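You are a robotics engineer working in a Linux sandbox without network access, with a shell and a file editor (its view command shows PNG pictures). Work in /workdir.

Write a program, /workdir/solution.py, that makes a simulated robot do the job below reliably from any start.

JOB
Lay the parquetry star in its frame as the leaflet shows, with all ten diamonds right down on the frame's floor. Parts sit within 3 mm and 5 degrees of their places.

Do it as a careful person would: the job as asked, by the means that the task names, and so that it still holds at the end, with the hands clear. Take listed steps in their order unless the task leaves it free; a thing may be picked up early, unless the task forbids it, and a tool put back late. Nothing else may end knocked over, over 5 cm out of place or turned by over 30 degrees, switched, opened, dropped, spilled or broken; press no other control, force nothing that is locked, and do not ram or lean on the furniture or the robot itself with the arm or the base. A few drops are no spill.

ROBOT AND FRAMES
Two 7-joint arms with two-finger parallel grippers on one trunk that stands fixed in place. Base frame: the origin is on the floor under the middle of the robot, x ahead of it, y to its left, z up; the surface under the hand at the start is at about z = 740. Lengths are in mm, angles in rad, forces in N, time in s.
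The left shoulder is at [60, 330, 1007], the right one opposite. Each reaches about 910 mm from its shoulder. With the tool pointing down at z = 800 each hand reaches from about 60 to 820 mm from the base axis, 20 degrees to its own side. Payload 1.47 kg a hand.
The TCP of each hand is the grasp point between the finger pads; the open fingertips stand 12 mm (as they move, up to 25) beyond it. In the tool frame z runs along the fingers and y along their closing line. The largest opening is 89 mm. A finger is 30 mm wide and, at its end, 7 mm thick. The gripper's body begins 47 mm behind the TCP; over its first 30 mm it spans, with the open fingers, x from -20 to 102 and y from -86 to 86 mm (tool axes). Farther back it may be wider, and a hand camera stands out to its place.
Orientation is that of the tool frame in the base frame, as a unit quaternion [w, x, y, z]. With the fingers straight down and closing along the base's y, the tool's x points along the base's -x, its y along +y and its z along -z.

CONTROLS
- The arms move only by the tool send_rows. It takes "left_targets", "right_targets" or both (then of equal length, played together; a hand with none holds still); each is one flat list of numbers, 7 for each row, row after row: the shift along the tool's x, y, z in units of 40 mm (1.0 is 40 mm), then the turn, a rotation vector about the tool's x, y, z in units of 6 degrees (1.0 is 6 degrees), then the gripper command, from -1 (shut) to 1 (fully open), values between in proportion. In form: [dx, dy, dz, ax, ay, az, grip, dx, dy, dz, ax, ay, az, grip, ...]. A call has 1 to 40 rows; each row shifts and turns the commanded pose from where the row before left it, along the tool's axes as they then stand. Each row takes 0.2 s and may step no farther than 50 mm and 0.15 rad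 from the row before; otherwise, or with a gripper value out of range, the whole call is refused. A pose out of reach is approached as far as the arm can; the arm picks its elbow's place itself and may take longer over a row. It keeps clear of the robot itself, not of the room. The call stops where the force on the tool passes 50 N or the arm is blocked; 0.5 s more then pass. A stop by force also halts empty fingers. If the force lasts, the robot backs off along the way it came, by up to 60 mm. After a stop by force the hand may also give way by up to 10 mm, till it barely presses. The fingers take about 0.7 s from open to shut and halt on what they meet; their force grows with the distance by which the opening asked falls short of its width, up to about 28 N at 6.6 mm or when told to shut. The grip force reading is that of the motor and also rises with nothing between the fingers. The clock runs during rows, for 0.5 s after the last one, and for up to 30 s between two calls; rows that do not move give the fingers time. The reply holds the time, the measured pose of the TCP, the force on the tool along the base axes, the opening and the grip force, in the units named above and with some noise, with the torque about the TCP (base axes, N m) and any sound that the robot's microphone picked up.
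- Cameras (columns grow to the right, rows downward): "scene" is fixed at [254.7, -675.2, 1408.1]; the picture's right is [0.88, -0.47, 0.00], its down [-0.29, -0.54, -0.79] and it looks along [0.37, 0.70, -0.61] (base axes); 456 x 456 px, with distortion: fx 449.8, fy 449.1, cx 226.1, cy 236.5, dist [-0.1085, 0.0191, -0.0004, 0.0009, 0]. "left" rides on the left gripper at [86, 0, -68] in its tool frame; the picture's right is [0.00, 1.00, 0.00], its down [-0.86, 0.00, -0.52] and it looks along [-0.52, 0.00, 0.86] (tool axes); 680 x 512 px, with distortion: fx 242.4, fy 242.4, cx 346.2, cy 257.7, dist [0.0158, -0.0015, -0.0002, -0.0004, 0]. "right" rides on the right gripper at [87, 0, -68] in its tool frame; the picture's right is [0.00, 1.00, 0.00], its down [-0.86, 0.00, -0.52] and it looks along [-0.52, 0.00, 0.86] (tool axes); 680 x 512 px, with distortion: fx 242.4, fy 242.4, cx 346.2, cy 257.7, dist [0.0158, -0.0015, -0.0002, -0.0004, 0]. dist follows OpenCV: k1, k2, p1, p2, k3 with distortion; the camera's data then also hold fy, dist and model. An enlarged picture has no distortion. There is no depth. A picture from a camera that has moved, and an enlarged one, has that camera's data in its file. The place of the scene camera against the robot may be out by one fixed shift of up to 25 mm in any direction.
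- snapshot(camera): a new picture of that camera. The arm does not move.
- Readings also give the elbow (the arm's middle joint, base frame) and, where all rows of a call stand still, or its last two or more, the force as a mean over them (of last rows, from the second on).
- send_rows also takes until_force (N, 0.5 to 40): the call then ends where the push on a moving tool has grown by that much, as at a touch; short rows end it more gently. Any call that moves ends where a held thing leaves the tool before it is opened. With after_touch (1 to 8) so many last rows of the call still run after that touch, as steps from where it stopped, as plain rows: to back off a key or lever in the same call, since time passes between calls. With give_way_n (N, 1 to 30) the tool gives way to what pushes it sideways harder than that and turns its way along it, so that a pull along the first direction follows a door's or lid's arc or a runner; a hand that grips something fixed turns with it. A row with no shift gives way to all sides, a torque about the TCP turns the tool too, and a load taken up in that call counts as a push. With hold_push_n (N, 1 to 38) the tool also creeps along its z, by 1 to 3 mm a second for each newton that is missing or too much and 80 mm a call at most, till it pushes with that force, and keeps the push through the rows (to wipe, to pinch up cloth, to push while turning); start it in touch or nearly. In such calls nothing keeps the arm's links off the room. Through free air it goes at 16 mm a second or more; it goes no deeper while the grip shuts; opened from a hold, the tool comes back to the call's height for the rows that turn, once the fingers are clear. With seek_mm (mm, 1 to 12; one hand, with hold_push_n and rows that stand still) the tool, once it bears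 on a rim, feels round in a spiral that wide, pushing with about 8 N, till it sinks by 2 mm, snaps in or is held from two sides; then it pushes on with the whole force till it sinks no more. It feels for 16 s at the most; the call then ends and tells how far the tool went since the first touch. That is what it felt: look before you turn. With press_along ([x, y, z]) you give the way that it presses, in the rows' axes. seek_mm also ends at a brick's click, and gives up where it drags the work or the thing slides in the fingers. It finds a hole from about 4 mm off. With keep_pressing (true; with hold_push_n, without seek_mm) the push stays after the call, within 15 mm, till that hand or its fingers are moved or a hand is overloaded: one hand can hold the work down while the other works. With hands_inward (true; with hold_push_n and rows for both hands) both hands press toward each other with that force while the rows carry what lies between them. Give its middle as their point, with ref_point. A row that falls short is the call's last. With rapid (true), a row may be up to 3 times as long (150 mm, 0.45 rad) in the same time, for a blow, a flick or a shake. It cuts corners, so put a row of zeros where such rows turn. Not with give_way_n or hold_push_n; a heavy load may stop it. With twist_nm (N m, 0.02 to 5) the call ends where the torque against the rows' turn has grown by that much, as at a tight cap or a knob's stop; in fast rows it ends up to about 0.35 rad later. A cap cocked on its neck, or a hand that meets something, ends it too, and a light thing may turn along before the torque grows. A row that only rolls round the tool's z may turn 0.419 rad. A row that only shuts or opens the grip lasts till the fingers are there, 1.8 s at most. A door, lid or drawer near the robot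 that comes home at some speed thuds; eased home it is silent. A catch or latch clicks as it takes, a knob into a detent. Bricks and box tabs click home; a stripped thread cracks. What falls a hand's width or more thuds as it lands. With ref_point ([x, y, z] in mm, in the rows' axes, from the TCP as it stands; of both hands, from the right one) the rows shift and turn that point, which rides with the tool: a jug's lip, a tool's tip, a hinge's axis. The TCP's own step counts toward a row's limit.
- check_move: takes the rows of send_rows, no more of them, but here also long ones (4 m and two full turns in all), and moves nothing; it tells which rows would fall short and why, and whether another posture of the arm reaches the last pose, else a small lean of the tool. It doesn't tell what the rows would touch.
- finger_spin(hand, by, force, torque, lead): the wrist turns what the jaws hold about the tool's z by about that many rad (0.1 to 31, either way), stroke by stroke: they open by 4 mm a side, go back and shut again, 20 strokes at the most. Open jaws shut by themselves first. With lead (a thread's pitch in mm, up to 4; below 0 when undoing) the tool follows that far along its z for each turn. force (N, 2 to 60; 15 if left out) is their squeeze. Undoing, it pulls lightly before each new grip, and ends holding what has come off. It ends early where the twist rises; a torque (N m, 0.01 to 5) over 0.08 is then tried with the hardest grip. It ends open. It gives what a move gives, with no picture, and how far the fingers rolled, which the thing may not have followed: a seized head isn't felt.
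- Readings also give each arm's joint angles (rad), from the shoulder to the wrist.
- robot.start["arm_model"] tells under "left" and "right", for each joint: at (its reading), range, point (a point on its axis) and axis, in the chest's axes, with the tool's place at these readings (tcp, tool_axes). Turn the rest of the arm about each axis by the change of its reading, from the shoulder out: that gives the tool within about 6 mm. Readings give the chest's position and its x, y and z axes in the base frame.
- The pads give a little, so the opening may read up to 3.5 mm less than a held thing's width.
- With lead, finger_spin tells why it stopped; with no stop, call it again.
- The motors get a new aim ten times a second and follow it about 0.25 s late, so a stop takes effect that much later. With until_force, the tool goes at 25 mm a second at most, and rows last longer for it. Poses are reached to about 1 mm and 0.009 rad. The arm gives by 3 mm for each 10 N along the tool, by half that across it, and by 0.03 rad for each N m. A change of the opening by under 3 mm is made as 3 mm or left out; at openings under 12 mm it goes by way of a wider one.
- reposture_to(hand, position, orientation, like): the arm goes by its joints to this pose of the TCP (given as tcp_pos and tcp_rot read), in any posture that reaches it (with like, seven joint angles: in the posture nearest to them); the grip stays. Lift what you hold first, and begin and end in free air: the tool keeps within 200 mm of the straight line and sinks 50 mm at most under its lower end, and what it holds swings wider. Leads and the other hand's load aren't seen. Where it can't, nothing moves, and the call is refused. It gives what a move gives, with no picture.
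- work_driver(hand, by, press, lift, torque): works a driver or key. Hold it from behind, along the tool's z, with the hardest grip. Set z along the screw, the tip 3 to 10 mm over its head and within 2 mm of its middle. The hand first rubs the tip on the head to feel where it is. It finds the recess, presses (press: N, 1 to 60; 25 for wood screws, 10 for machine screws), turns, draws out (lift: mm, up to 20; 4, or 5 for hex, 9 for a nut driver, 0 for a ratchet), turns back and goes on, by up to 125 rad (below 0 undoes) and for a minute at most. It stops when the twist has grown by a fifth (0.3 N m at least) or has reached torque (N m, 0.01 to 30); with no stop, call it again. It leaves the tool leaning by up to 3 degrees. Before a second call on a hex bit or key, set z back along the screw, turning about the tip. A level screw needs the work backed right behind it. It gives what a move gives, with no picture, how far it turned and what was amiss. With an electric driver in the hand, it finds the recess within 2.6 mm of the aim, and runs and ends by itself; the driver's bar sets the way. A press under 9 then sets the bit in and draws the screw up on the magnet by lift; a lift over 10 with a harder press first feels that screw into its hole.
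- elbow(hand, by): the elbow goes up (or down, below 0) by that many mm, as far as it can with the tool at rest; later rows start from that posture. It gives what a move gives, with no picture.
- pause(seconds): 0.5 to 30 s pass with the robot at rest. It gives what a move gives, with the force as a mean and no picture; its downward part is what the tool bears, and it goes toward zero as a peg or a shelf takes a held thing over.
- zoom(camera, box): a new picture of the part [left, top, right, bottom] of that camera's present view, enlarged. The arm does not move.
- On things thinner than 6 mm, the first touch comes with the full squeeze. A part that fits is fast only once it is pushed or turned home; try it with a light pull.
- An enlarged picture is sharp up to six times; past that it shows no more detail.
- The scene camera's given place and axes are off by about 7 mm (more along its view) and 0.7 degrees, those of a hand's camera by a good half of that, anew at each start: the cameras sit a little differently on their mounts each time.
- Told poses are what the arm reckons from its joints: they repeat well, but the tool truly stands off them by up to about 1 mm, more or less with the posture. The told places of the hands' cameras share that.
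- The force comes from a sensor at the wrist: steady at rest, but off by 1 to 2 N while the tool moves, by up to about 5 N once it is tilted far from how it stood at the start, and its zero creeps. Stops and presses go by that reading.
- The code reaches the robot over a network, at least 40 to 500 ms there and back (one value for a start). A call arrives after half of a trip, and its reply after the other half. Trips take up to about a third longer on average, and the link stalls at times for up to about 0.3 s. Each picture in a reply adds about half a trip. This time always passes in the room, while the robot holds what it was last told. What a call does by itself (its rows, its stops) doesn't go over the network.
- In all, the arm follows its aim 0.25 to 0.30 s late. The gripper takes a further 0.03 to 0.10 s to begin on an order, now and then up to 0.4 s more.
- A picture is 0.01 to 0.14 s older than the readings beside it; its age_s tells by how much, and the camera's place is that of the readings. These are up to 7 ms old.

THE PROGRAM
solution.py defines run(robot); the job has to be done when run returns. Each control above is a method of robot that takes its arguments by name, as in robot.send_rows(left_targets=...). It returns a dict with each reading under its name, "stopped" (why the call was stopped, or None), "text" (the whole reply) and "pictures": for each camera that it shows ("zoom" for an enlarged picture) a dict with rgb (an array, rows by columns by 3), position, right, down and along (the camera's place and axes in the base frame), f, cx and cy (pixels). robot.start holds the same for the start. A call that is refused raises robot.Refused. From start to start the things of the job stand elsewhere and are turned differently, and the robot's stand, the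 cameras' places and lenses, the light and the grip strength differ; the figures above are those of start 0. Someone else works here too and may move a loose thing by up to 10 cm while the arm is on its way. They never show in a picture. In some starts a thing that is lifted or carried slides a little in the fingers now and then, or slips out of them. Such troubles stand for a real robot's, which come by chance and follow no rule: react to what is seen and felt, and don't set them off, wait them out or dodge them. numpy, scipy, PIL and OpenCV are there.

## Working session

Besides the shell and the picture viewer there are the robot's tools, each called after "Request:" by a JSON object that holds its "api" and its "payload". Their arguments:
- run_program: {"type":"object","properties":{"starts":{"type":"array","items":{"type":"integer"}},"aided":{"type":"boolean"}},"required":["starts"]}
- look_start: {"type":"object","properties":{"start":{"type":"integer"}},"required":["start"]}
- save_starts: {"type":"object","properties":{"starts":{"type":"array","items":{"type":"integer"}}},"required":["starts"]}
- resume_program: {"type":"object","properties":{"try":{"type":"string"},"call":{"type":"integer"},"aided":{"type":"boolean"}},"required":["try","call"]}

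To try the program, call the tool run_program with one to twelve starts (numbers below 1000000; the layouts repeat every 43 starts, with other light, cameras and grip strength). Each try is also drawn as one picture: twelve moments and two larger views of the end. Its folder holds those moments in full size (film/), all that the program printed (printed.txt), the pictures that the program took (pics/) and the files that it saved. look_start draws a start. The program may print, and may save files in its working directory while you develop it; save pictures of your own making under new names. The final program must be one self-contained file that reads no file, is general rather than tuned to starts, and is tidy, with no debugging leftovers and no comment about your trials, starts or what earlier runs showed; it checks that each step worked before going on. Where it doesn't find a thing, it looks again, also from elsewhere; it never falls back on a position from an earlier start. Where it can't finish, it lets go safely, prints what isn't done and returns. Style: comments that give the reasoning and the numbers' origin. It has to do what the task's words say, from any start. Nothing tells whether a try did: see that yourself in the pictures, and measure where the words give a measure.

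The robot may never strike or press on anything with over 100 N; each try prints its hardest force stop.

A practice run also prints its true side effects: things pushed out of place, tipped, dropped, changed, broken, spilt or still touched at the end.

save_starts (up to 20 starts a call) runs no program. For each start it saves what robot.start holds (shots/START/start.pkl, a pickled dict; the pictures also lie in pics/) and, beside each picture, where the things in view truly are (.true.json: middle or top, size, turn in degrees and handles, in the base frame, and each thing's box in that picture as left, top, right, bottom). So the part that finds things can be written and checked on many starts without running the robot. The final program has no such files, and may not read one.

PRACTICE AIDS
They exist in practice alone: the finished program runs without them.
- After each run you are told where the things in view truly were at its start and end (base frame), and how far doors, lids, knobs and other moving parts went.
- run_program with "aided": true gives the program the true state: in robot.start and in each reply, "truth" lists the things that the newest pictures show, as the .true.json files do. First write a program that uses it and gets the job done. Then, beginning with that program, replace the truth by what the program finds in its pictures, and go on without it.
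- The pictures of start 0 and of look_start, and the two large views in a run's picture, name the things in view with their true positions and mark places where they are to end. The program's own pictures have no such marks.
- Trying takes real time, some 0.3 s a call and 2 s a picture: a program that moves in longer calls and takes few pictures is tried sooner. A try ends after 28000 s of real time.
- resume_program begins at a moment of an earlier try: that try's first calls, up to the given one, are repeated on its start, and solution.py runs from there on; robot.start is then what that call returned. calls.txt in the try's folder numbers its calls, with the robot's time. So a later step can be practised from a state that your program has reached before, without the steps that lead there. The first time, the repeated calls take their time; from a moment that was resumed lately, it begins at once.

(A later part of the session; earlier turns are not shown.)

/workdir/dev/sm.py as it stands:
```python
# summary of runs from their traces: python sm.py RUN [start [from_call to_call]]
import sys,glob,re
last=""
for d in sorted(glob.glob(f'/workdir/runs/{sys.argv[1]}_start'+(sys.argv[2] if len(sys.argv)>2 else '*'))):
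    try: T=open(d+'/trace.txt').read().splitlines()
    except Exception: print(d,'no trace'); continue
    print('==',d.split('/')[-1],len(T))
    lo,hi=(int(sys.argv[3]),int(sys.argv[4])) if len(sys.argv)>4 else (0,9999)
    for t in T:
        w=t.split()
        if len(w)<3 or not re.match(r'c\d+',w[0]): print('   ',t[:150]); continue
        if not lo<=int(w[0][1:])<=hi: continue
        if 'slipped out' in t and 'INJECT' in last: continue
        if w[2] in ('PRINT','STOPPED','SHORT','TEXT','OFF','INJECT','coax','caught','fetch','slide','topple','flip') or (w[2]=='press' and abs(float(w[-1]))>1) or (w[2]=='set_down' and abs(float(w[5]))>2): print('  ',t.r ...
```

```bash
cd /workdir && ls && wc -l src/*.py && ls runs | tail -30 && python dev/sm.py 023 21 | head -80
```

```text
dev
m.png
m1.png
pics
runs
shots
solution.py
src
src_v1
src_v2
start0
  241 src/a_geom.py
  179 src/b_view.py
  217 src/c_find.py
  162 src/d_hand.py
  750 src/e_job.py
   75 src/z_debug.py
 1624 total
013_start0
013_start22
013_start33
013_start8
014_start1
014_start2
014_start3
014_start4
014_start6
014_start7
015_start2
016_start8
017_start2
018_start2
019_start2
020_start2
021_start4
022_start7
023_start10
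023_start11
023_start12
023_start13
023_start14
023_start15
023_start17
023_start18
023_start19
023_start20
023_start21
023_start9
== 023_start21 33
   c14 p3 ! the left camera could not be calibrated
   c28 p7 ! the left camera could not be calibrated
   c42 p11 ! the left camera could not be calibrated
   c56 p15 ! the left camera could not be calibrated
   c70 p19 ! the left camera could not be calibrated
   c84 p23 ! the left camera could not be calibrated
   c98 p27 ! the left camera could not be calibrated
   c113 p31 ! the left camera could not be calibrated
   c127 p35 ! the left camera could not be calibrated
   c141 p39 ! the left camera could not be calibrated
   c156 p43 ! the left camera could not be calibrated
   c170 p47 ! the left camera could not be calibrated
   c184 p51 ! the left camera could not be calibrated
   c198 p55 ! the left camera could not be calibrated
   c212 p59 ! the left camera could not be calibrated
   c214 p59 OFF [-2.6 -1.7 0.9 0.4 -0.4 -0.1]
   c215 p59 PRINT Not done: no diamond lies true in places [1, 2, 3, 4, 5, 6, 7, 8, 9, 10].
```

```bash
cd /workdir && cat src/a_geom.py src/b_view.py
```

```text
"""Lays the parquetry star: five broad diamonds round the middle of the frame, five slim ones between their tips.

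The joints of the star are only 0.6 mm wide, finer than the cameras' told places.  So each hand first calibrates
its camera on the empty frame, and each diamond is measured against the frame in one picture while it hangs over
its place.  It then goes in under a force limit, is pressed home, and is checked by touch and by sight.
Lengths are in mm and angles in degrees.
"""
from collections import Counter, namedtuple
from itertools import product

import cv2
import numpy as np
from numpy.linalg import inv, norm
from scipy import ndimage
from scipy.spatial.transform import Rotation

# Heights.  The table's is given; each hand ties its own readings to them by touching the frame's floor.
TABLE = 740.0
MAT = TABLE + 3             # the thin mat under the frame
FLOOR = MAT + 8             # the frame's bottom board
RIM = FLOOR + 10
THICK = 20.0                # of a diamond
TOPS = FLOOR + THICK        # of the laid star

# Plan sizes, measured with the hand cameras.
SIDE = 50.0                 # the pattern's edge; each diamond is cut 0.3 smaller all round
INSET = 0.3
TOP_CHAMFER, FOOT_CHAMFER = 0.4, 0.8
FRAME_OUT, FRAME_IN, FRAME_CHAMFER = 97.5, 77.3, 0.8    # from the middle to the flats
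MAT_HALF = 115.0

UP = np.array([0.0, 0.0, 1.0])


class Trouble(Exception):
    """A step did not end as planned; the job looks round and plans anew."""


# ---------------------------------------------------------------------------------------------------- geometry

def turn(degrees):
    """Rotation matrix of a rotation vector in degrees."""
    return cv2.Rodrigues(np.radians(np.asarray(degrees, float)))[0]


def turn_of(R):
    return np.degrees(Rotation.from_matrix(R).as_rotvec())


def pose(place, R=np.eye(3)):
    T = np.eye(4)
    T[:3, :3], T[:3, 3] = R, place
    return T


def flat(x, y, z, yaw):
    return pose([x, y, z], turn([0, 0, yaw]))


def apply(T, points):
    return np.asarray(points, float) @ T[:3, :3].T + T[:3, 3]


def nudge(T, step):
    """T shifted along, and turned about, its own axes."""
    return T @ pose(step[:3], turn(step[3:6]))


def heading(degrees):
    return np.array([np.cos(np.radians(degrees)), np.sin(np.radians(degrees))])


def bearing(v):
    return np.degrees(np.arctan2(v[1], v[0]))


def wrap(degrees, period=360.0):
    return (degrees + period / 2) % period - period / 2


def tilt_of(T):
    return np.degrees(np.arccos(min(abs(T[2, 2]), 1.0)))


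def tool_pose(q):
    """q = x, y, z, yaw, lean (about the closing line), roll.  With all angles 0 the fingers point down."""
    return pose(q[:3], turn([0, 0, q[3]]) @ turn([0, 180 + q[4], 0]) @ turn([q[5], 0, 0]))


def tool_angles(T, near_yaw):
    """The inverse of tool_pose, with the yaw nearest to the given one."""
    yaw, lean, roll = Rotation.from_matrix(turn([0, 180, 0]) @ T[:3, :3]).as_euler('ZYX', degrees=True)
    return np.r_[T[:3, 3], near_yaw + wrap(-yaw - near_yaw), lean, roll]


class Prism:
    """A convex outline (anticlockwise) drawn up from z0 to z1."""

    def __init__(self, outline, z0, z1):
        self.outline = np.array(outline, float)
        self.n = len(self.outline)
        along = np.roll(self.outline, -1, 0) - self.outline
        out = np.c_[along[:, 1], -along[:, 0]] / norm(along, axis=1)[:, None]
        self.normals = np.r_[np.c_[out, np.zeros(self.n)], [UP, -UP]]
        self.levels = np.r_[(out * self.outline).sum(1), z1, -z0]
        self.corners = np.r_[np.c_[self.outline, np.full(self.n, z1)], np.c_[self.outline, np.full(self.n, z0)]]

    def outside_by(self, points):
        """How far points lie outside the nearest face's plane (below 0: inside)."""
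        return (points @ self.normals.T - self.levels).max(-1)

    def hides(self, eye, points, grow):
        """Which sight lines from eye to points pass through the prism, grown all round."""
        room = self.levels + grow - self.normals @ eye
        rate = (points - eye) @ self.normals.T
        t = room / np.where(rate == 0, 1e-9, rate)
        return np.maximum(np.where(rate < 0, t, 0).max(1), 0) < np.minimum(np.where(rate >= 0, t, 1).min(1), 1)

    def edges(self, eye):
        """The edges of a diamond that are seen from eye, as (start, end, slack, side); upright ones have no side."""
        front, n, C, edges = self.normals @ eye > self.levels, self.n, self.corners, []
        for i, N in enumerate(self.normals[:n]):
            j = (i + 1) % n
            if front[i] or front[n]:
                edges.append((*chamfered(C[i], C[j], N, UP, TOP_CHAMFER, eye), i))
            if front[i] or front[n + 1]:
                edges.append((*chamfered(C[n + i], C[n + j], N, -UP, FOOT_CHAMFER, eye), i))
            if front[i] != front[j]:
                edges.append((C[j], C[n + j], 0 * N, -1))
        return edges


def chamfered(a, b, first, second, size, eye):
    """How the edge a-b between two faces with these normals shows.  A chamfer in view may show either of its two
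    lines, so it is given by its middle, with the way from there to them as slack."""
    if (first + second) @ (eye - a) > 0:
        back, slack = size * (first + second) / 2, size * (first - second) / 2
    else:
        back, slack = size * (second if (first - second) @ (eye - a) > 0 else first), np.zeros(3)
    return a - back, b - back, slack


def box(x0, x1, y0, y1, z0, z1):
    return Prism([[x0, y0], [x1, y0], [x1, y1], [x0, y1]], z0, z1)


CORE = 3.0      # a diamond is probed by points this far inside it, which forgives a pose that is a little off


class Diamond(Prism):
    """A kind of diamond, about its middle, with x along its long diagonal."""

    def __init__(self, name, half_angle):
        self.name, self.half_angle = name, half_angle
        h = np.radians(half_angle)
        self.long = SIDE * np.cos(h) - INSET / np.sin(h)
        self.short = self.long * np.tan(h)
        self.width = SIDE * np.sin(2 * h) - 2 * INSET       # between parallel sides
        super().__init__([[self.long, 0], [0, self.short], [-self.long, 0], [0, -self.short]], -THICK / 2, THICK / 2)
        self.skin, self.core = (np.concatenate([self.section(inset, z * (THICK / 2 - inset), 6) for z in (1, 0, -1)])
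                                for inset in (0, CORE))

    def section(self, inset, z, count=5):
        """Points spread over its section at the level z, inset from its sides."""
        size = 1 - 2 * inset / self.width
        u, v = np.meshgrid(*[np.linspace(-size / 2, size / 2, count)] * 2)
        return np.c_[(u + v).ravel() * self.long, (u - v).ravel() * self.short, np.full(count ** 2, z)]

    def upper_part(self, T):
        """The highest third of its core at the pose T."""
        points = apply(T, self.core)
        return points[np.argsort(-points[:, 2])[:len(points) // 3]]

    def slope(self, T):
        """How far it is from resting on one of its faces, lying or standing."""
        return np.degrees(np.arccos(min((self.normals @ T[2, :3]).max(), 1.0)))


BROAD, SLIM = Diamond('broad', 36.0), Diamond('slim', 18.0)
Piece = namedtuple('Piece', 'kind T')

# The frame's own axes: origin in its middle at the rim's height, x through the corner farthest from the robot.
FRAME, HOLLOW = (Prism([heading(36 * i) * flats / np.cos(np.radians(18)) for i in range(10)], low - RIM, 0)
                 for flats, low in ((FRAME_OUT, MAT), (FRAME_IN, FLOOR)))


RIM_PARTS = [Prism([FRAME.outline[i - 1], FRAME.outline[i], HOLLOW.outline[i], HOLLOW.outline[i - 1]], MAT - RIM, 0)
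             for i in range(10)]

# The leaflet's places, in its order.  The broad diamonds meet in the middle, the first at the far right and each
# next one anticlockwise, so that one tip of the star points at the robot; the slim ones follow from the far side on.
LEVEL = FLOOR + THICK / 2 - RIM
PLACES = ([Piece(BROAD, flat(*(SIDE * np.cos(np.radians(36)) * heading(a)), LEVEL, a)) for a in range(-36, 324, 72)]
          + [Piece(SLIM, flat(*(SIDE * (1 + np.sin(np.radians(18))) * heading(a)), LEVEL, a + 90)) for a in range(0, 360, 72)])


def occluders(frame, pieces):
    """The rim and the pieces as things that hide others; a little shrunk, so that a flush neighbour's edge shows."""
    return [(part, frame, -0.3) for part in RIM_PARTS] + [(kind, T, -0.3) for kind, T in pieces]


def frame_edges(eye):
    """The edges of the frame's outer wall that are seen from eye, and the inner edge of its rim."""
    edges = []
    for i in range(10):
        j, N = (i + 1) % 10, FRAME.normals[i]
        a, b, wall_in_view = FRAME.corners[i], FRAME.corners[j], N @ eye > FRAME.levels[i]
        if wall_in_view:
            edges.append((FRAME.corners[10 + i], FRAME.corners[10 + j], 0 * N, i))
        if wall_in_view or (N + UP) @ (eye - a) < 0:
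            edges.append((*chamfered(a, b, N, UP, FRAME_CHAMFER, eye), i))
        else:
            edges.append((a - FRAME_CHAMFER * UP, b - FRAME_CHAMFER * UP, 0 * N, i))
        edges.append((*chamfered(HOLLOW.corners[i], HOLLOW.corners[j], -N, UP, FRAME_CHAMFER, eye), 10 + i))
    return edges


def tip_length(gap):
    """How far the fingertips stand beyond the TCP (they swing on links; measured by touching a flat top)."""
    return np.interp(gap, [0, 29, 48, 62, 89], [24.4, 25.0, 23.3, 20.7, 12.4])


def gripper_parts(gap):
    """Boxes round the gripper in its own axes: the body, then each finger's end, shank, knuckle and links."""
    tip, half = tip_length(gap), gap / 2
    parts = [box(-25, 30, -60, 60, -200, -47)]
    for side in (1, -1):
        for x, y0, y1, z0, z1 in ((15, half + 1, half + 8, tip - 40, tip), (15, half + 1, half + 13, tip - 55, tip - 15),
                                  (17, half + 3, half + 32, tip - 62, tip - 36), (17, half + 5, 90, -70, tip - 55)):
            parts.append(box(-x, x, *sorted((side * y0, side * y1)), z0, z1))
    return parts


def gripper_points(gap):
    """Points on the gripper's outside, in its own axes: fingers and links, then the body and the camera."""
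    tip, half = tip_length(gap), gap / 2
    rings = [(-15, 15, half, tip), (-15, 15, half + 7, tip), (-15, 15, half + 13, tip - 15),
             (-17, 17, half + 32, tip - 36), (-20, 20, half + 42, -25), (-20, 20, half + 42, -77),
             (-20, 110, 50, -47), (-40, 110, 50, -77), (-40, 110, 15, -77), (-45, 110, 50, -180)]
    return np.array([(x, side * y, z) for x0, x1, y, z in rings for x in np.linspace(x0, x1, 7) for side in (1, -1)])


# ---------------------------------------------------------------------------------------------------- pictures

class View:
    """One picture with its camera.  blocks lists what stands in the way, as (prism, pose, margin)."""

    def __init__(self, picture, offset, mount, blocks):
        self.rgb = picture['rgb'].astype(np.float32)
        axes = Rotation.from_matrix(np.c_[picture['right'], picture['down'], picture['along']]).as_matrix()
        self.told = pose(np.array(picture['position']) - offset, axes)
        self.T = nudge(self.told, mount)
        self.f = np.array([picture['f'], picture.get('fy', picture['f'])])
        self.c = np.array([picture['cx'], picture['cy']])
        self.dist = picture.get('dist', np.zeros(5))
        self.blocks = blocks

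    @property
    def eye(self):
        return self.T[:3, 3]

    def project(self, points, T=None):
        T = self.T if T is None else T
        p = (np.asarray(points, float) - T[:3, 3]) @ T[:3, :3]
        depth = np.maximum(p[..., 2], 1e-3)
        x, y = p[..., 0] / depth, p[..., 1] / depth
        k1, k2, p1, p2 = self.dist[:4]
        if k1:
            r = np.minimum(x * x + y * y, 4)
            x, y = (x * (1 + k1 * r + k2 * r * r) + 2 * p1 * x * y + p2 * (r + 2 * x * x),
                    y * (1 + k1 * r + k2 * r * r) + 2 * p2 * x * y + p1 * (r + 2 * y * y))
        return np.stack([x, y], -1) * self.f + self.c

    def shows(self, points, others=()):
        """Which points are inside the picture with nothing known before them."""
        u = self.project(points)
        ok = ((u > 4) & (u < np.array(self.rgb.shape[1::-1]) - 5)).all(1)
        for prism, T, margin in list(self.blocks) + list(others):
            back = inv(T)
            ok &= ~prism.hides(apply(back, self.eye), apply(back, points), margin)
        return ok

    def sample(self, image, u):
        u = u.astype(np.float32)
        return cv2.remap(image, u[..., 0], u[..., 1], cv2.INTER_LINEAR, borderMode=cv2.BORDER_REPLICATE)

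    def tones(self, frame=None):
        """Redness, yellowness and brightness of each pixel, as logarithms against the bare table, which takes out
        colour cast and exposure.  Off the mat, the table is most of what lies within 250 mm of the camera."""
        grid = Grid(self.eye, (250, 250), 4.0)
        colours, shown = grid.plan(self, self.rgb, TABLE)
        if frame is not None:
            shown &= np.abs(apply(inv(frame), grid.points(RIM))[..., :2]).max(2) > MAT_HALF
        table = np.median(colours[shown] if shown.any() else self.rgb.reshape(-1, 3), 0)
        r, g, b = np.moveaxis(np.log((cv2.GaussianBlur(self.rgb, (0, 0), 1.0) + 2) / (table + 2)), 2, 0)
        # A washed-out pixel is brighter than it reads.
        return np.dstack([r - g, g - b, np.maximum(g, np.where(self.rgb[..., 1] > 247, 0.2, g))]).astype(np.float32)

    def slopes(self):
        """For each pixel: how strong an edge it lies on, and the direction of that edge's normal."""
        root = np.sqrt(self.rgb + 4)
        gx, gy = (ndimage.gaussian_filter(root, (1, 1, 0), order=order) for order in ((0, 1, 0), (1, 0, 0)))
        c, s = (cv2.GaussianBlur(m.mean(2), (0, 0), 1.0) for m in (gx * gx - gy * gy, 2 * gx * gy))
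        return np.sqrt(np.hypot(c, s)), np.arctan2(s, c) / 2

    def find_edges(self, points, directions, reach):
        """Searches up to reach mm across each expected edge point.  Gives the pixels found, the edges' normals
        in the picture, their strengths and the pixels to a mm."""
        u = self.project(points)
        along = self.project(points + 0.5 * directions) - u
        along /= norm(along, axis=1)[:, None] + 1e-9
        across = np.c_[-along[:, 1], along[:, 0]]
        scale = self.f[0] / np.maximum((points - self.eye) @ self.T[:3, 2], 1)
        window = np.maximum(reach * scale, 1.6)[:, None]
        half = int(2 * window.max()) + 9
        steps = np.arange(-half, half + 1) * 0.5
        profile = np.mean([self.sample(self.rgb, (u + k * along)[:, None] + steps[:, None] * across[:, None])
                           for k in range(-3, 4)], 0) + 4
        # The lens blurs light, not grey values: only with the gamma of 2.2 undone is the steepest point the edge.
        slope = ndimage.gaussian_filter1d(profile ** 2.2, 1.6, axis=1, order=1) / 2.2
        grey = slope.mean(2, keepdims=True)
        steep = np.sqrt(grey[..., 0] ** 2 + 3 * ((slope - grey) ** 2).sum(2))
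        strength = steep * ndimage.gaussian_filter1d(profile.mean(2), 8, axis=1) ** -1.7
        peak = (steep >= np.roll(steep, 1, 1)) & (steep > np.roll(steep, -1, 1)) & (np.abs(steps) <= window)
        score = strength * peak * np.exp(-(steps / window) ** 2)
        best, rows = np.clip(score.argmax(1), 1, len(steps) - 2), np.arange(len(u))
        a, b, c = (steep[rows, best + k] for k in (-1, 0, 1))
        shift = steps[best] + 0.25 * np.clip((a - c) / np.minimum(a - 2 * b + c, -1e-9), -1, 1)
        return u + shift[:, None] * across, across, np.where(score[rows, best] > 0, strength[rows, best], 0), scale


def edge_points(edges):
    """Points every 2 mm along edges, clear of their ends: places, directions, slacks, and (side, edge number)."""
    rows = []
    for number, (a, b, slack, side) in enumerate(edges):
        length = norm(b - a)
        t = np.linspace(1.5, length - 1.5, max(2, int(length / 2) - 1))[:, None]
        rows.append(np.c_[a + t * (b - a) / length, np.tile(np.r_[(b - a) / length, slack, side, number], (len(t), 1))])
    return np.split(np.concatenate(rows), [3, 6, 9], axis=1)


Fit = namedtuple('Fit', 'x share sides')
FAINT = 0.08    # edges weaker than this are no stronger than a picture's grain


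def fit_edges(views, model, edges_of, spread, reaches, others=()):
    """Fits the numbers x for which model(x), a (camera pose, body pose) for each view, lays a body's edges on
    those in the pictures.  spread is how far each number is expected from 0; the search narrows through reaches.
    Gives x, the share of the outline that was found in place, and how many sides were in view.  A side counts by the
    better of its edges, as its face may be as bright as the top or as dark as its shadow."""
    prior = np.diag(np.asarray(spread, float) ** -2.0)
    x = np.zeros(len(prior))
    for reach in reaches:
        seen = []
        for number, (view, (camera, T)) in enumerate(zip(views, model(x))):
            view.T = camera
            rows = edge_points(edges_of(apply(inv(T), view.eye)))
            shown = view.shows(apply(T, rows[0]), others)
            if shown.sum() < 10:
                return Fit(x, 0.0, 0)
            points, directions, slacks, labels = (r[shown] for r in rows)
            u, across, strength, scale = view.find_edges(apply(T, points), directions @ T[:3, :3].T,
                                                         reach + norm(slacks, axis=1))
            slack = view.project(apply(T, points + slacks)) - view.project(apply(T, points))
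            seen.append((points, u, across / scale[:, None], strength, np.abs((slack * across).sum(1)) / scale, scale,
                         np.c_[np.full(len(u), number), labels]))

        def misses(x):
            return np.concatenate([((view.project(apply(T, s[0]), camera) - s[1]) * s[2]).sum(1)
                                   for view, (camera, T), s in zip(views, model(x), seen)])

        strength, slack, scale, labels = (np.concatenate([s[k] for s in seen]) for k in (3, 4, 5, 6))
        miss, start = misses(x), x
        J = np.stack([(misses(x + 1e-3 * d) - miss) / 1e-3 for d in np.eye(len(x))], 1)
        # Neighbouring points share their errors, so about 20 of them count as one measurement.
        trust = np.clip(strength / 0.3, 0, 1) * (strength > FAINT) / (20 * (0.05 ** 2 + slack ** 2 + (0.1 * reach) ** 2))
        for width in (0.7, 0.7, 0.4, 0.4, 0.4, 0.4):
            w = trust / (1 + ((miss + J @ (x - start)) / (width * reach + 2 * slack)) ** 2) ** 2
            x = np.linalg.solve(J.T @ (J * w[:, None]) + prior, J.T @ (w * (J @ start - miss)))
    # Washed-out highlights spread by up to a pixel.
    in_place = (strength > FAINT) & (np.abs(misses(x)) < 0.25 + slack + 1.0 / scale)
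    sides = {}
    for label in np.unique(labels, axis=0):
        on_edge = in_place[(labels == label).all(1)]
        if label[1] >= 0 and len(on_edge) >= 6:
            sides[tuple(label[:2])] = max(sides.get(tuple(label[:2]), 0), on_edge.mean())
    return Fit(x, np.mean(list(sides.values()) or 0), len(sides))


def fit_pose(views, T, edges_of, spread, reaches, others=()):
    """fit_edges for the pose of one body near T, with the spreads in the base's axes; gives the pose in place of x."""
    def moved(x):
        return pose(T[:3, 3] + x[:3], turn(x[3:]) @ T[:3, :3])

    cameras = [view.T for view in views]
    fit = fit_edges(views, lambda x: [(camera, moved(x)) for camera in cameras], edges_of, spread, reaches, others)
    return fit._replace(x=moved(fit.x))


class Grid:
    """Square cells over a part of the table; rows go with x and columns with y."""

    def __init__(self, middle, half, cell):
        self.origin, self.cell = np.asarray(middle[:2], float) - half, cell
        self.shape = tuple((2 * np.asarray(half) / cell).astype(int) + 1)
        self.xy = np.moveaxis(np.indices(self.shape), 0, 2) * cell + self.origin

    def points(self, z):
        return np.dstack([self.xy, np.full(self.shape, z)])

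    def index(self, points):
        cells = np.rint((np.asarray(points)[..., :2] - self.origin) / self.cell).astype(int)
        return np.clip(cells[..., 0], 0, self.shape[0] - 1), np.clip(cells[..., 1], 0, self.shape[1] - 1)

    def plan(self, view, image, z):
        """The image as a plan of the level z, and which of its cells the view shows."""
        points = self.points(z)
        return view.sample(image, view.project(points)), view.shows(points.reshape(-1, 3)).reshape(self.shape)
```

```bash
cd /workdir && cat src/c_find.py src/d_hand.py
```

```text
# ------------------------------------------------------------------------------------------- finding the things

def spot_frame(view):
    """The frame's pose in a wide view, or None: a disc of yellow wood of its size with none just around it."""
    grid = Grid(view.eye + [150, 0, 0], (350, 500), 3.0)
    tones, shown = grid.plan(view, view.tones(), RIM)
    wood = ((tones[..., 0] > 0.03) & (tones[..., 1] > 0.12) & shown).astype(np.float32)
    radius = norm(np.indices((81, 81)) - 40, axis=0) * grid.cell

    def share(area):
        area = area.astype(np.float32)
        return cv2.filter2D(wood, -1, area) / np.maximum(cv2.filter2D(shown.astype(np.float32), -1, area), area.sum() / 2)

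    score = share((radius > FRAME_IN) & (radius < FRAME_OUT)) - share((radius > FRAME_OUT + 8) & (radius < FRAME_OUT + 20))
    x, y = grid.xy[np.unravel_index(score.argmax(), grid.shape)]
    fits = [fit_pose([view], flat(x, y, RIM, yaw), frame_edges, [10, 10, 8, 0.4, 0.4, 10], (8, 4, 2, 1))
            for yaw in (-12, 0, 12)]
    best = max(fits, key=lambda fit: fit.share)
    if score.max() < 0.4 or best.share < 0.5:
        return None
    return flat(*best.x[:2, 3], RIM, wrap(bearing(best.x[:, 0]), 36))


def has_colour(kind, tones):
    """Loose bounds on a kind's colour, wide enough for its top in a hand's shadow: the broad diamonds are
    red-brown and less yellow than the frame, the slim ones are pale and a little yellow."""
    red, yellow, bright = np.moveaxis(tones, -1, 0)
    if kind is BROAD:
        return (red > 0.08) & (yellow < red + 0.04) & (bright < 0.15)
    return (red < 0.11) & (yellow < 0.3) & (bright + 3 * np.maximum(yellow, 0) > 0.13)


def disc(radius):
    return (norm(np.indices((2 * int(radius) + 1,) * 2) - int(radius), axis=0) <= radius + 0.3).astype(np.uint8)


class Relief:
    """A map of the heights of all that is known to be on the table."""

    def __init__(self, frame, pieces):
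        self.grid = Grid(frame[:2, 3], (450, 650), 2.0)
        self.height = np.full(self.grid.shape, TABLE, np.float32)
        cells = self.around(frame, 1.5 * MAT_HALF)
        local = apply(inv(frame), self.grid.points(RIM - 1)[cells])
        self.height[cells] = np.select([HOLLOW.outside_by(local) < 0, FRAME.outside_by(local) < 0,
                                        np.abs(local[..., :2]).max(2) < MAT_HALF], [FLOOR, RIM, MAT], TABLE)
        for kind, T in pieces:
            cells = self.around(T, kind.long + THICK)
            # Along each cell's plumb line, the faces that look up bound the piece from above, the others from below.
            normals = kind.normals @ T[:3, :3].T
            rise = np.where(np.abs(normals[:, 2]) < 1e-6, 1e-6, normals[:, 2])
            z = (kind.levels - (self.grid.xy[cells] - T[:2, 3]) @ normals[:, :2].T) / rise + T[2, 3]
            top, bottom = z[..., rise > 0].min(2), z[..., rise < 0].max(2)
            self.height[cells] = np.maximum(self.height[cells], np.where(top > bottom, top, 0))

    def around(self, T, radius):
        (i0, j0), (i1, j1) = self.grid.index(T[:2, 3] - radius), self.grid.index(T[:2, 3] + radius)
        return np.s_[i0:i1 + 1, j0:j1 + 1]

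    def under(self, points):
        return self.height[self.grid.index(points)]

    def rest(self, kind, spots, R):
        """For a diamond turned by R and let down over each of the spots (x, y): the height of its middle, and whether
        it would stay so, being borne on all sides of its middle.  Only uneven ground leaves that in some doubt."""
        core = kind.core @ R.T
        ground = self.under(spots[:, None] + core[:, :2])
        heights = ground - core[:, 2] + CORE
        borne = heights > (heights.max(1) - np.clip(np.ptp(ground, axis=1), 0.5, CORE))[:, None]
        beyond = core[:, :2] @ heading(np.arange(0, 360, 45)) > -CORE
        return heights.max(1), (borne.astype(np.float32) @ beyond.astype(np.float32)).all(1)

    def bears(self, kind, T, doubt):
        """Whether a diamond at T neither floats nor is sunk in another thing by more than doubt."""
        skin, core = (points[:, 2] - self.under(points) for points in (apply(T, kind.skin), apply(T, kind.core)))
        return np.abs(skin).min() < doubt and core.min() > CORE - doubt


def bare_table(view, tones, grid):
    """The cells seen to be bare: the largest patch of the table's own hue that no sharp edge crosses.
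    Shadows are darker but soft, so they count as table."""
    plan, shown = grid.plan(view, tones, TABLE)
    edges, _ = grid.plan(view, view.slopes()[0], TABLE)
    plain = shown & (np.abs(plan[..., 0]) < 0.08) & (np.abs(plan[..., 1]) < 0.1) & (edges < 0.1)
    labels, count = ndimage.label(cv2.morphologyEx(plain.astype(np.uint8), cv2.MORPH_OPEN, disc(2)))
    if not count:
        return plain & False
    return labels == 1 + np.bincount(labels.ravel())[1:].argmax()


# A diamond's twelve edges: their two corners and their two faces, numbered as in Prism.
EDGE_ENDS = np.array([(i + a, (i + b) % 4 + c) for a, b, c in ((0, 1, 0), (4, 1, 4), (0, 0, 4)) for i in range(4)])
EDGE_FACES = np.array([(i, other) for i in range(4) for other in (4, 5, (i - 1) % 4)]).reshape(4, 3, 2)
EDGE_FACES = EDGE_FACES.transpose(1, 0, 2).reshape(12, 2)

# The turns that are tried: about the upright, and for a fallen diamond also about its short and long diagonals.
LYING = [turn([0, 0, yaw]) for yaw in np.arange(0, 180, 7.5)]
FALLEN = [R @ turn([0, pitch, 0]) @ turn([roll, 0, 0])
          for R, pitch, roll in product(LYING, range(-36, 37, 9), np.arange(-90, 90, 11.25))]


class Clues:
    """What one view tells about a diamond in a given pose: whether its edges and its colour are there."""

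    def __init__(self, view, frame):
        self.view, self.tones = view, view.tones(frame)
        strength, direction = view.slopes()
        strength = np.clip((strength - 0.04) / 0.12, 0, 1)
        # One map for each 15 degrees of direction, widened by the 2 to 3 mm that a guessed pose may be off.
        scale = view.f[0] / (view.eye[2] - TABLE)
        self.maps = np.array([cv2.GaussianBlur(cv2.dilate(
            (strength * np.maximum(np.cos(2 * (direction - np.radians(15 * k))), 0) ** 4).astype(np.float32),
            disc(1.2 * scale)), (0, 0), 1.2 * scale) for k in range(12)])

    def pixels(self, u):
        size = self.maps.shape[1:]
        return np.clip(u[..., 1].astype(int), 0, size[0] - 1), np.clip(u[..., 0].astype(int), 0, size[1] - 1)

    def support(self, kind, places, R):
        """For a diamond turned by R at each of the places: the share of its edges' length that lies on edges."""
        corners = self.view.project(places[:, None] + kind.corners @ R.T)
        front = (self.view.eye - places) @ R @ kind.normals.T > kind.levels
        a, b = corners[:, EDGE_ENDS[:, 0]], corners[:, EDGE_ENDS[:, 1]]
        weight = norm(b - a, axis=2) * front[:, EDGE_FACES].any(2)
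        k = np.rint(np.degrees(np.arctan2((b - a)[..., 0], (a - b)[..., 1])) / 15).astype(int) % 12
        found = sum(self.maps[(k, *self.pixels(a + t * (b - a) + 0.5))] for t in (0.15, 0.5, 0.85)) / 3
        sides = np.ma.array(found, mask=weight == 0)[:, :8].reshape(-1, 2, 4).max(1)
        return (sides.mean(1).data + sides.min(1).data + (found * weight).sum(1) / weight.sum(1)) / 3

    def promising(self, kind, points):
        """Which points show amid the kind's colour."""
        colour = cv2.blur(has_colour(kind, self.tones).astype(np.float32), (5, 5)) > 0.7
        return self.view.shows(points) & colour[self.pixels(self.view.project(points))]

    def coloured(self, kind, T, others):
        """The share of its upper part that has the kind's colour."""
        points = kind.upper_part(T)
        points = points[self.view.shows(points, others)]
        return has_colour(kind, self.tones[self.pixels(self.view.project(points))]).mean() if len(points) > 5 else 0.0


def upside_down(view, kind, T):
    """Whether the diamond at T, seen edge-on and much enlarged, has its flat faces the other way round.  Its foot is
    chamfered more widely than its top, which shows best at the two ends of the tip next to the camera."""
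    strength, direction = view.slopes()
    x, y, _ = np.sign(apply(inv(T), view.eye))
    tip = np.array([x * kind.long, 0, 0])
    along = (np.array([0, y * kind.short, 0]) - tip) / SIDE
    shifts = np.indices((81, 81)).reshape(2, -1).T[:, None] - 40      # 40 px are about 2.5 mm

    def match(z, size):
        end, face = tip + z * (THICK / 2 - size) * UP, tip * (1 - 2 * size / kind.width) + z * THICK / 2 * UP
        score = 0
        for line in ((end, end - 4 * z * UP), (end, face), (end, end + 6 * along), (face, face + 4 * along)):
            a, b = view.project(apply(T, line))
            across = np.maximum(np.cos(2 * (direction - np.arctan2(a[0] - b[0], b[1] - a[1]))), 0) ** 2
            score += view.sample((np.tanh(strength / 0.2) * across).astype(np.float32), np.linspace(a, b, 20) + shifts).mean(1)
        return score.max()

    trace('faces', match(1, FOOT_CHAMFER), match(-1, TOP_CHAMFER), match(1, TOP_CHAMFER), match(-1, FOOT_CHAMFER))
    return match(1, FOOT_CHAMFER) + match(-1, TOP_CHAMFER) > match(1, TOP_CHAMFER) + match(-1, FOOT_CHAMFER)


class Search:
    """Finds diamonds in one or two views: guesses the poses in which one could rest where its colour shows, keeps
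    those whose edges lie near edges of the pictures, and fits these exactly."""

    def __init__(self, views, frame):
        self.views, self.frame = views, frame
        self.clues = [Clues(view, frame) for view in views]

    def support(self, kind, places, R):
        return np.mean([clues.support(kind, places, R) for clues in self.clues], 0)

    def coloured(self, kind, T, others):
        return max(clues.coloured(kind, T, others) for clues in self.clues)

    def confirm(self, kind, T, known, lean=0.3, reaches=(4, 2, 1, 0.5)):
        """Fits a diamond near T, whose tilt may be out by lean.  Gives the merit of the fit, which is 1 at best and 0
        where there is no such diamond, and the piece."""
        others = occluders(self.frame, known)
        fit = fit_pose(self.views, T, kind.edges, [5, 5, 1 + lean, lean, lean, 6], reaches, others)
        support = self.support(kind, fit.x[None, :3, 3], fit.x[:3, :3])[0]
        colour = self.coloured(kind, fit.x, others)
        # Two views give its height to about 1 mm, a single far one to about 5 mm.
        borne = Relief(self.frame, known).bears(kind, fit.x, 2.5 if len(self.views) > 1 else 8.0)
        trace('confirm', kind.name, fit.x[:3, 3], tilt_of(fit.x), fit.share, fit.sides, support, colour, borne)
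        # Among other diamonds there are more edges to be mistaken, so one that does not lie low has to show better.
        merit, low = (fit.share + support) / 2, fit.x[2, 3] < TOPS - 5 and tilt_of(fit.x) < 2
        real = merit > (0.75 if low else 0.85) and fit.share > 0.8 and fit.sides >= 2 + low and colour > 0.6 and borne
        return merit * real, Piece(kind, fit.x)

    def find(self, kind, known, seeds, turns):
        """The diamonds of a kind with their middles over the seeds (x, y), besides the known ones; best first."""
        relief = Relief(self.frame, known)
        seeds = seeds[np.any([clues.promising(kind, np.c_[seeds, relief.under(seeds) + THICK]) for clues in self.clues], 0)]
        guesses = []
        for R in turns if len(seeds) else []:
            heights, steady = relief.rest(kind, seeds, R)
            places = np.c_[seeds, heights][steady]
            score = self.support(kind, places, R) if len(places) else np.zeros(0)
            guesses += [(score[i], pose(places[i], R)) for i in np.argsort(-score)[:40] if score[i] > 0.45]
        # A few guesses are fitted at each spot, until one is beyond doubt; the best fit there stands.
        found, tried, patience = [], [], 2 if turns is LYING else 6
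        for score, T in sorted(guesses, key=lambda guess: -guess[0]):
            rival = max((merit for merit, p in found if norm(T[:3, 3] - p.T[:3, 3]) < 20), default=0)
            if rival > 0.93 or sum(norm(T[:3, 3] - place) < 12 for place in tried) >= patience:
                continue
            elsewhere = [(merit, p) for merit, p in found if norm(T[:3, 3] - p.T[:3, 3]) >= 20]
            merit, piece = self.confirm(kind, T, known + [p for _, p in elsewhere], 0.3 + 0.4 * kind.slope(T))
            if merit > rival:
                found = elsewhere + [(merit, piece)]
            tried.append(T[:3, 3])
            if len(tried) > 2 * len(found) + 6 * patience:
                break
        return [piece for merit, piece in sorted(found, key=lambda f: -f[0])]

# ------------------------------------------------------------------------------------------------------- hands

WIDE = 88.8     # the fully open gap


class Hand:
    """One arm with its camera.  Poses are q as in tool_pose, in axes that both hands share."""

    def __init__(self, robot, name):
        self.robot, self.name = robot, name
        self.side = 1 if name == 'left' else -1
        self.shoulder = np.array([60.0, 330.0 * self.side, 1007.0])
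        self.offset = np.zeros(3)       # told places less shared ones
        self.mount = np.zeros(6)        # the camera's true pose against its told one
        self.calibrated = False
        self.opening = WIDE
        self.held = None                # a Piece with its pose in the tool's axes
        self.aim = np.zeros(6)
        self.read(robot.start)
        self.aim = self.q
        # Out of the other hand's way and above all that stands on the table.
        self.rest = np.array([340.0, 350.0 * self.side, 1010.0, 30.0 * self.side, 0, 0])

    def read(self, reply):
        w, x, y, z = reply[self.name + '_tcp_rot']
        self.T = pose(np.array(reply[self.name + '_tcp_pos']) - self.offset, Rotation.from_quat([x, y, z, w]).as_matrix())
        self.q = tool_angles(self.T, self.aim[3])
        self.gap = reply[self.name + '_finger_gap']
        self.force = np.array(reply[self.name + '_force'])

    def shift_axes(self, step):
        self.offset = self.offset + step
        self.aim, self.q = (np.r_[q[:3] - step, q[3:]] for q in (self.aim, self.q))
        self.T = tool_pose(self.q)

    def steps(self, path, step, turn_step=8.0):
        """The poses of single rows along path, after the present aim.  The angles run evenly, so the wrist turns
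        the way meant."""
        poses = [self.aim]
        for end in path:
            way = end - poses[-1]
            count = int(np.ceil(max(norm(way[:3]) / step, norm(way[3:]) / turn_step, 1)))
            poses.extend(np.linspace(poses[-1], end, count + 1)[1:])
        return poses

    def rows(self, poses):
        changes = [inv(tool_pose(a)) @ tool_pose(b) for a, b in zip(poses, poses[1:])]
        grip = 2 * self.opening / WIDE - 1
        return {self.name + '_targets': [float(v) for T in changes for v in (*T[:3, 3] / 40, *turn_of(T[:3, :3]) / 6, grip)]}

    def send(self, path, step, **options):
        """Plays the path; gives why it was stopped, or None."""
        poses, gap = self.steps(path, step), self.gap
        for first in range(0, len(poses) - 1, 40):
            part = poses[first:first + 41]
            reply = self.robot.send_rows(**self.rows(part), **options)
            self.aim = part[-1]
            self.read(reply)
            if reply['stopped']:
                self.aim = self.q
            if self.held and self.gap < gap - 6:
                self.held = None
                raise Trouble('the diamond slipped out of the fingers')
            if reply['stopped']:
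                return reply['stopped']
        return None

    def move(self, *path, step=45.0):
        """A move through free air, with a still row at its end for the arm to catch up."""
        path = [np.asarray(q, float) for q in path]
        end = path[-1]
        stopped = self.send(path + [end], step)
        if not stopped and norm(self.q[:3] - end[:3]) > 2:
            stopped = self.send([end] * 3, step)
        if not stopped and norm(self.q[:3] - end[:3]) > 2.5:
            # Where a row fell short, the later ones went on from there; the rest of the way is made up.
            trace('OFF', self.q - end)
            self.aim = self.q
            stopped = self.send([end] * 3, min(step, 15.0))
        if stopped or norm(self.q[:3] - end[:3]) > 5 or norm(self.q[3:] - end[3:]) > 3:
            self.aim = self.q
            raise Trouble('the %s arm did not get where it was sent (%s)' % (self.name, stopped or 'out of reach'))

    def reaches(self, *path):
        """Asks the robot itself whether it can follow the path."""
        return 'fall short' not in self.robot.check_move(**self.rows(self.steps(path, 300.0, 60.0)))['text']

    def settle(self, q):
        """Moves to q as exactly as the arm can.  Its aim is rounded to about 1 mm and half a degree, while its
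        readings are good to 0.1 mm, so what is left is tried off in a few small steps."""
        self.move(q, step=3.0)
        for _ in range(4):
            left = q - self.q
            if norm(left[:2]) < 0.4 and abs(left[3]) < 0.3:
                break
            self.move(q + np.clip(self.aim - q + 0.8 * left * [1, 1, 0, 1, 0, 0], -1.3, 1.3))

    def stretch(self, q):
        """What the arm has left of its reach at q.  From the arm model: the wrist lies 247 mm behind the TCP and
        76 mm off the tool's axis, and upper arm and forearm span 648 mm."""
        z = tool_pose(q)[:3, 2]
        way = q[:3] - 247 * z - self.shoulder
        return 648 - np.hypot(way @ z, norm(way - (way @ z) * z) - 76)

    def wrist(self, q):
        """How far the tool is turned from the direction of the arm, towards the other hand."""
        return self.side * (q[3] - bearing(q[:2] - self.shoulder[:2]))

    def angles_for(self, T):
        """q for the tool pose T, or None where the arm is too short or the wrist would pass its stop, which is
        near a turn of 0."""
        q = tool_angles(T, bearing(T[:2, 3] - self.shoulder[:2]) + 130 * self.side)
        return q if self.stretch(q) > 5 and 12 < self.wrist(q) < 240 else None

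    def at_height(self, z):
        return np.r_[self.aim[:2], z, self.aim[3:]]

    def up_to(self, q, z):
        """q raised to the height z, or as near to it as the arm reaches."""
        while z > q[2] and self.stretch(np.r_[q[:2], z, q[3:]]) < 8:
            z -= 5
        return np.r_[q[:2], max(z, q[2]), q[3:]]

    def grip(self, opening):
        self.opening = opening
        self.send([self.aim], 1.0)

    def feel(self, z, force=3.0, step=1.5):
        """Sinks towards the height z; tells whether a touch ended that.  3 N is just over the sensor's error."""
        return self.send([self.at_height(z)], step, until_force=force) is not None

    def drag(self, shifts, step):
        """From a touch, presses on by 1.5 mm, which is about 3 N, and goes through the level shifts (x, y).  The
        fingertips grip wood better than wood or the table do, so a diamond under them comes along."""
        self.send([self.aim + np.r_[shift, -1.5, 0, 0, 0] for shift in [(0, 0), (0, 0), *shifts, shifts[-1]]], step)

    def go_home(self):
        """Goes to rest in the posture with the elbow up and the wrist near one end of its turn (that of the start's
        readings), from which rows can turn the tool towards the other hand by most of a full turn."""
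        x, y, z, w = Rotation.from_matrix(tool_pose(self.rest)[:3, :3]).as_quat()
        like = [0.0, -0.3, 0.0, 2.1, 0.0, 1.3, -2.5]
        reply = self.robot.reposture_to(hand=self.name, position=[float(v) for v in self.rest[:3] + self.offset],
                                        orientation=[float(v) for v in (w, x, y, z)], like=like)
        self.aim = self.rest
        self.read(reply)
        self.aim = self.q

    def look(self, points=None, part=None):
        """A picture: the whole view, the given part of it, or the part that holds the given points."""
        blocks = [(prism, self.T, 1.0) for prism in gripper_parts(self.gap)]
        if points is not None:
            # The camera's place and lens as the task gives them; the margin covers how they vary.
            p = apply(inv(self.T @ pose([86.5, 0, -68], np.c_[[0, 1, 0], [-0.855, 0, -0.519], [-0.519, 0, 0.855]])), points)
            u = p[:, :2] / np.maximum(p[:, 2:], 1) * 242.4 + [346, 258]
            part = np.r_[np.clip(u.min(0) - 15, 0, [600, 452]), np.clip(u.max(0) + 15, [80, 60], [680, 512])]
        if part is None:
            picture = self.robot.snapshot(camera=self.name)['pictures'][self.name]
        else:
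            picture = self.robot.zoom(camera=self.name, box=[int(v) for v in part])['pictures']['zoom']
        return View(picture, self.offset, self.mount, blocks)
```

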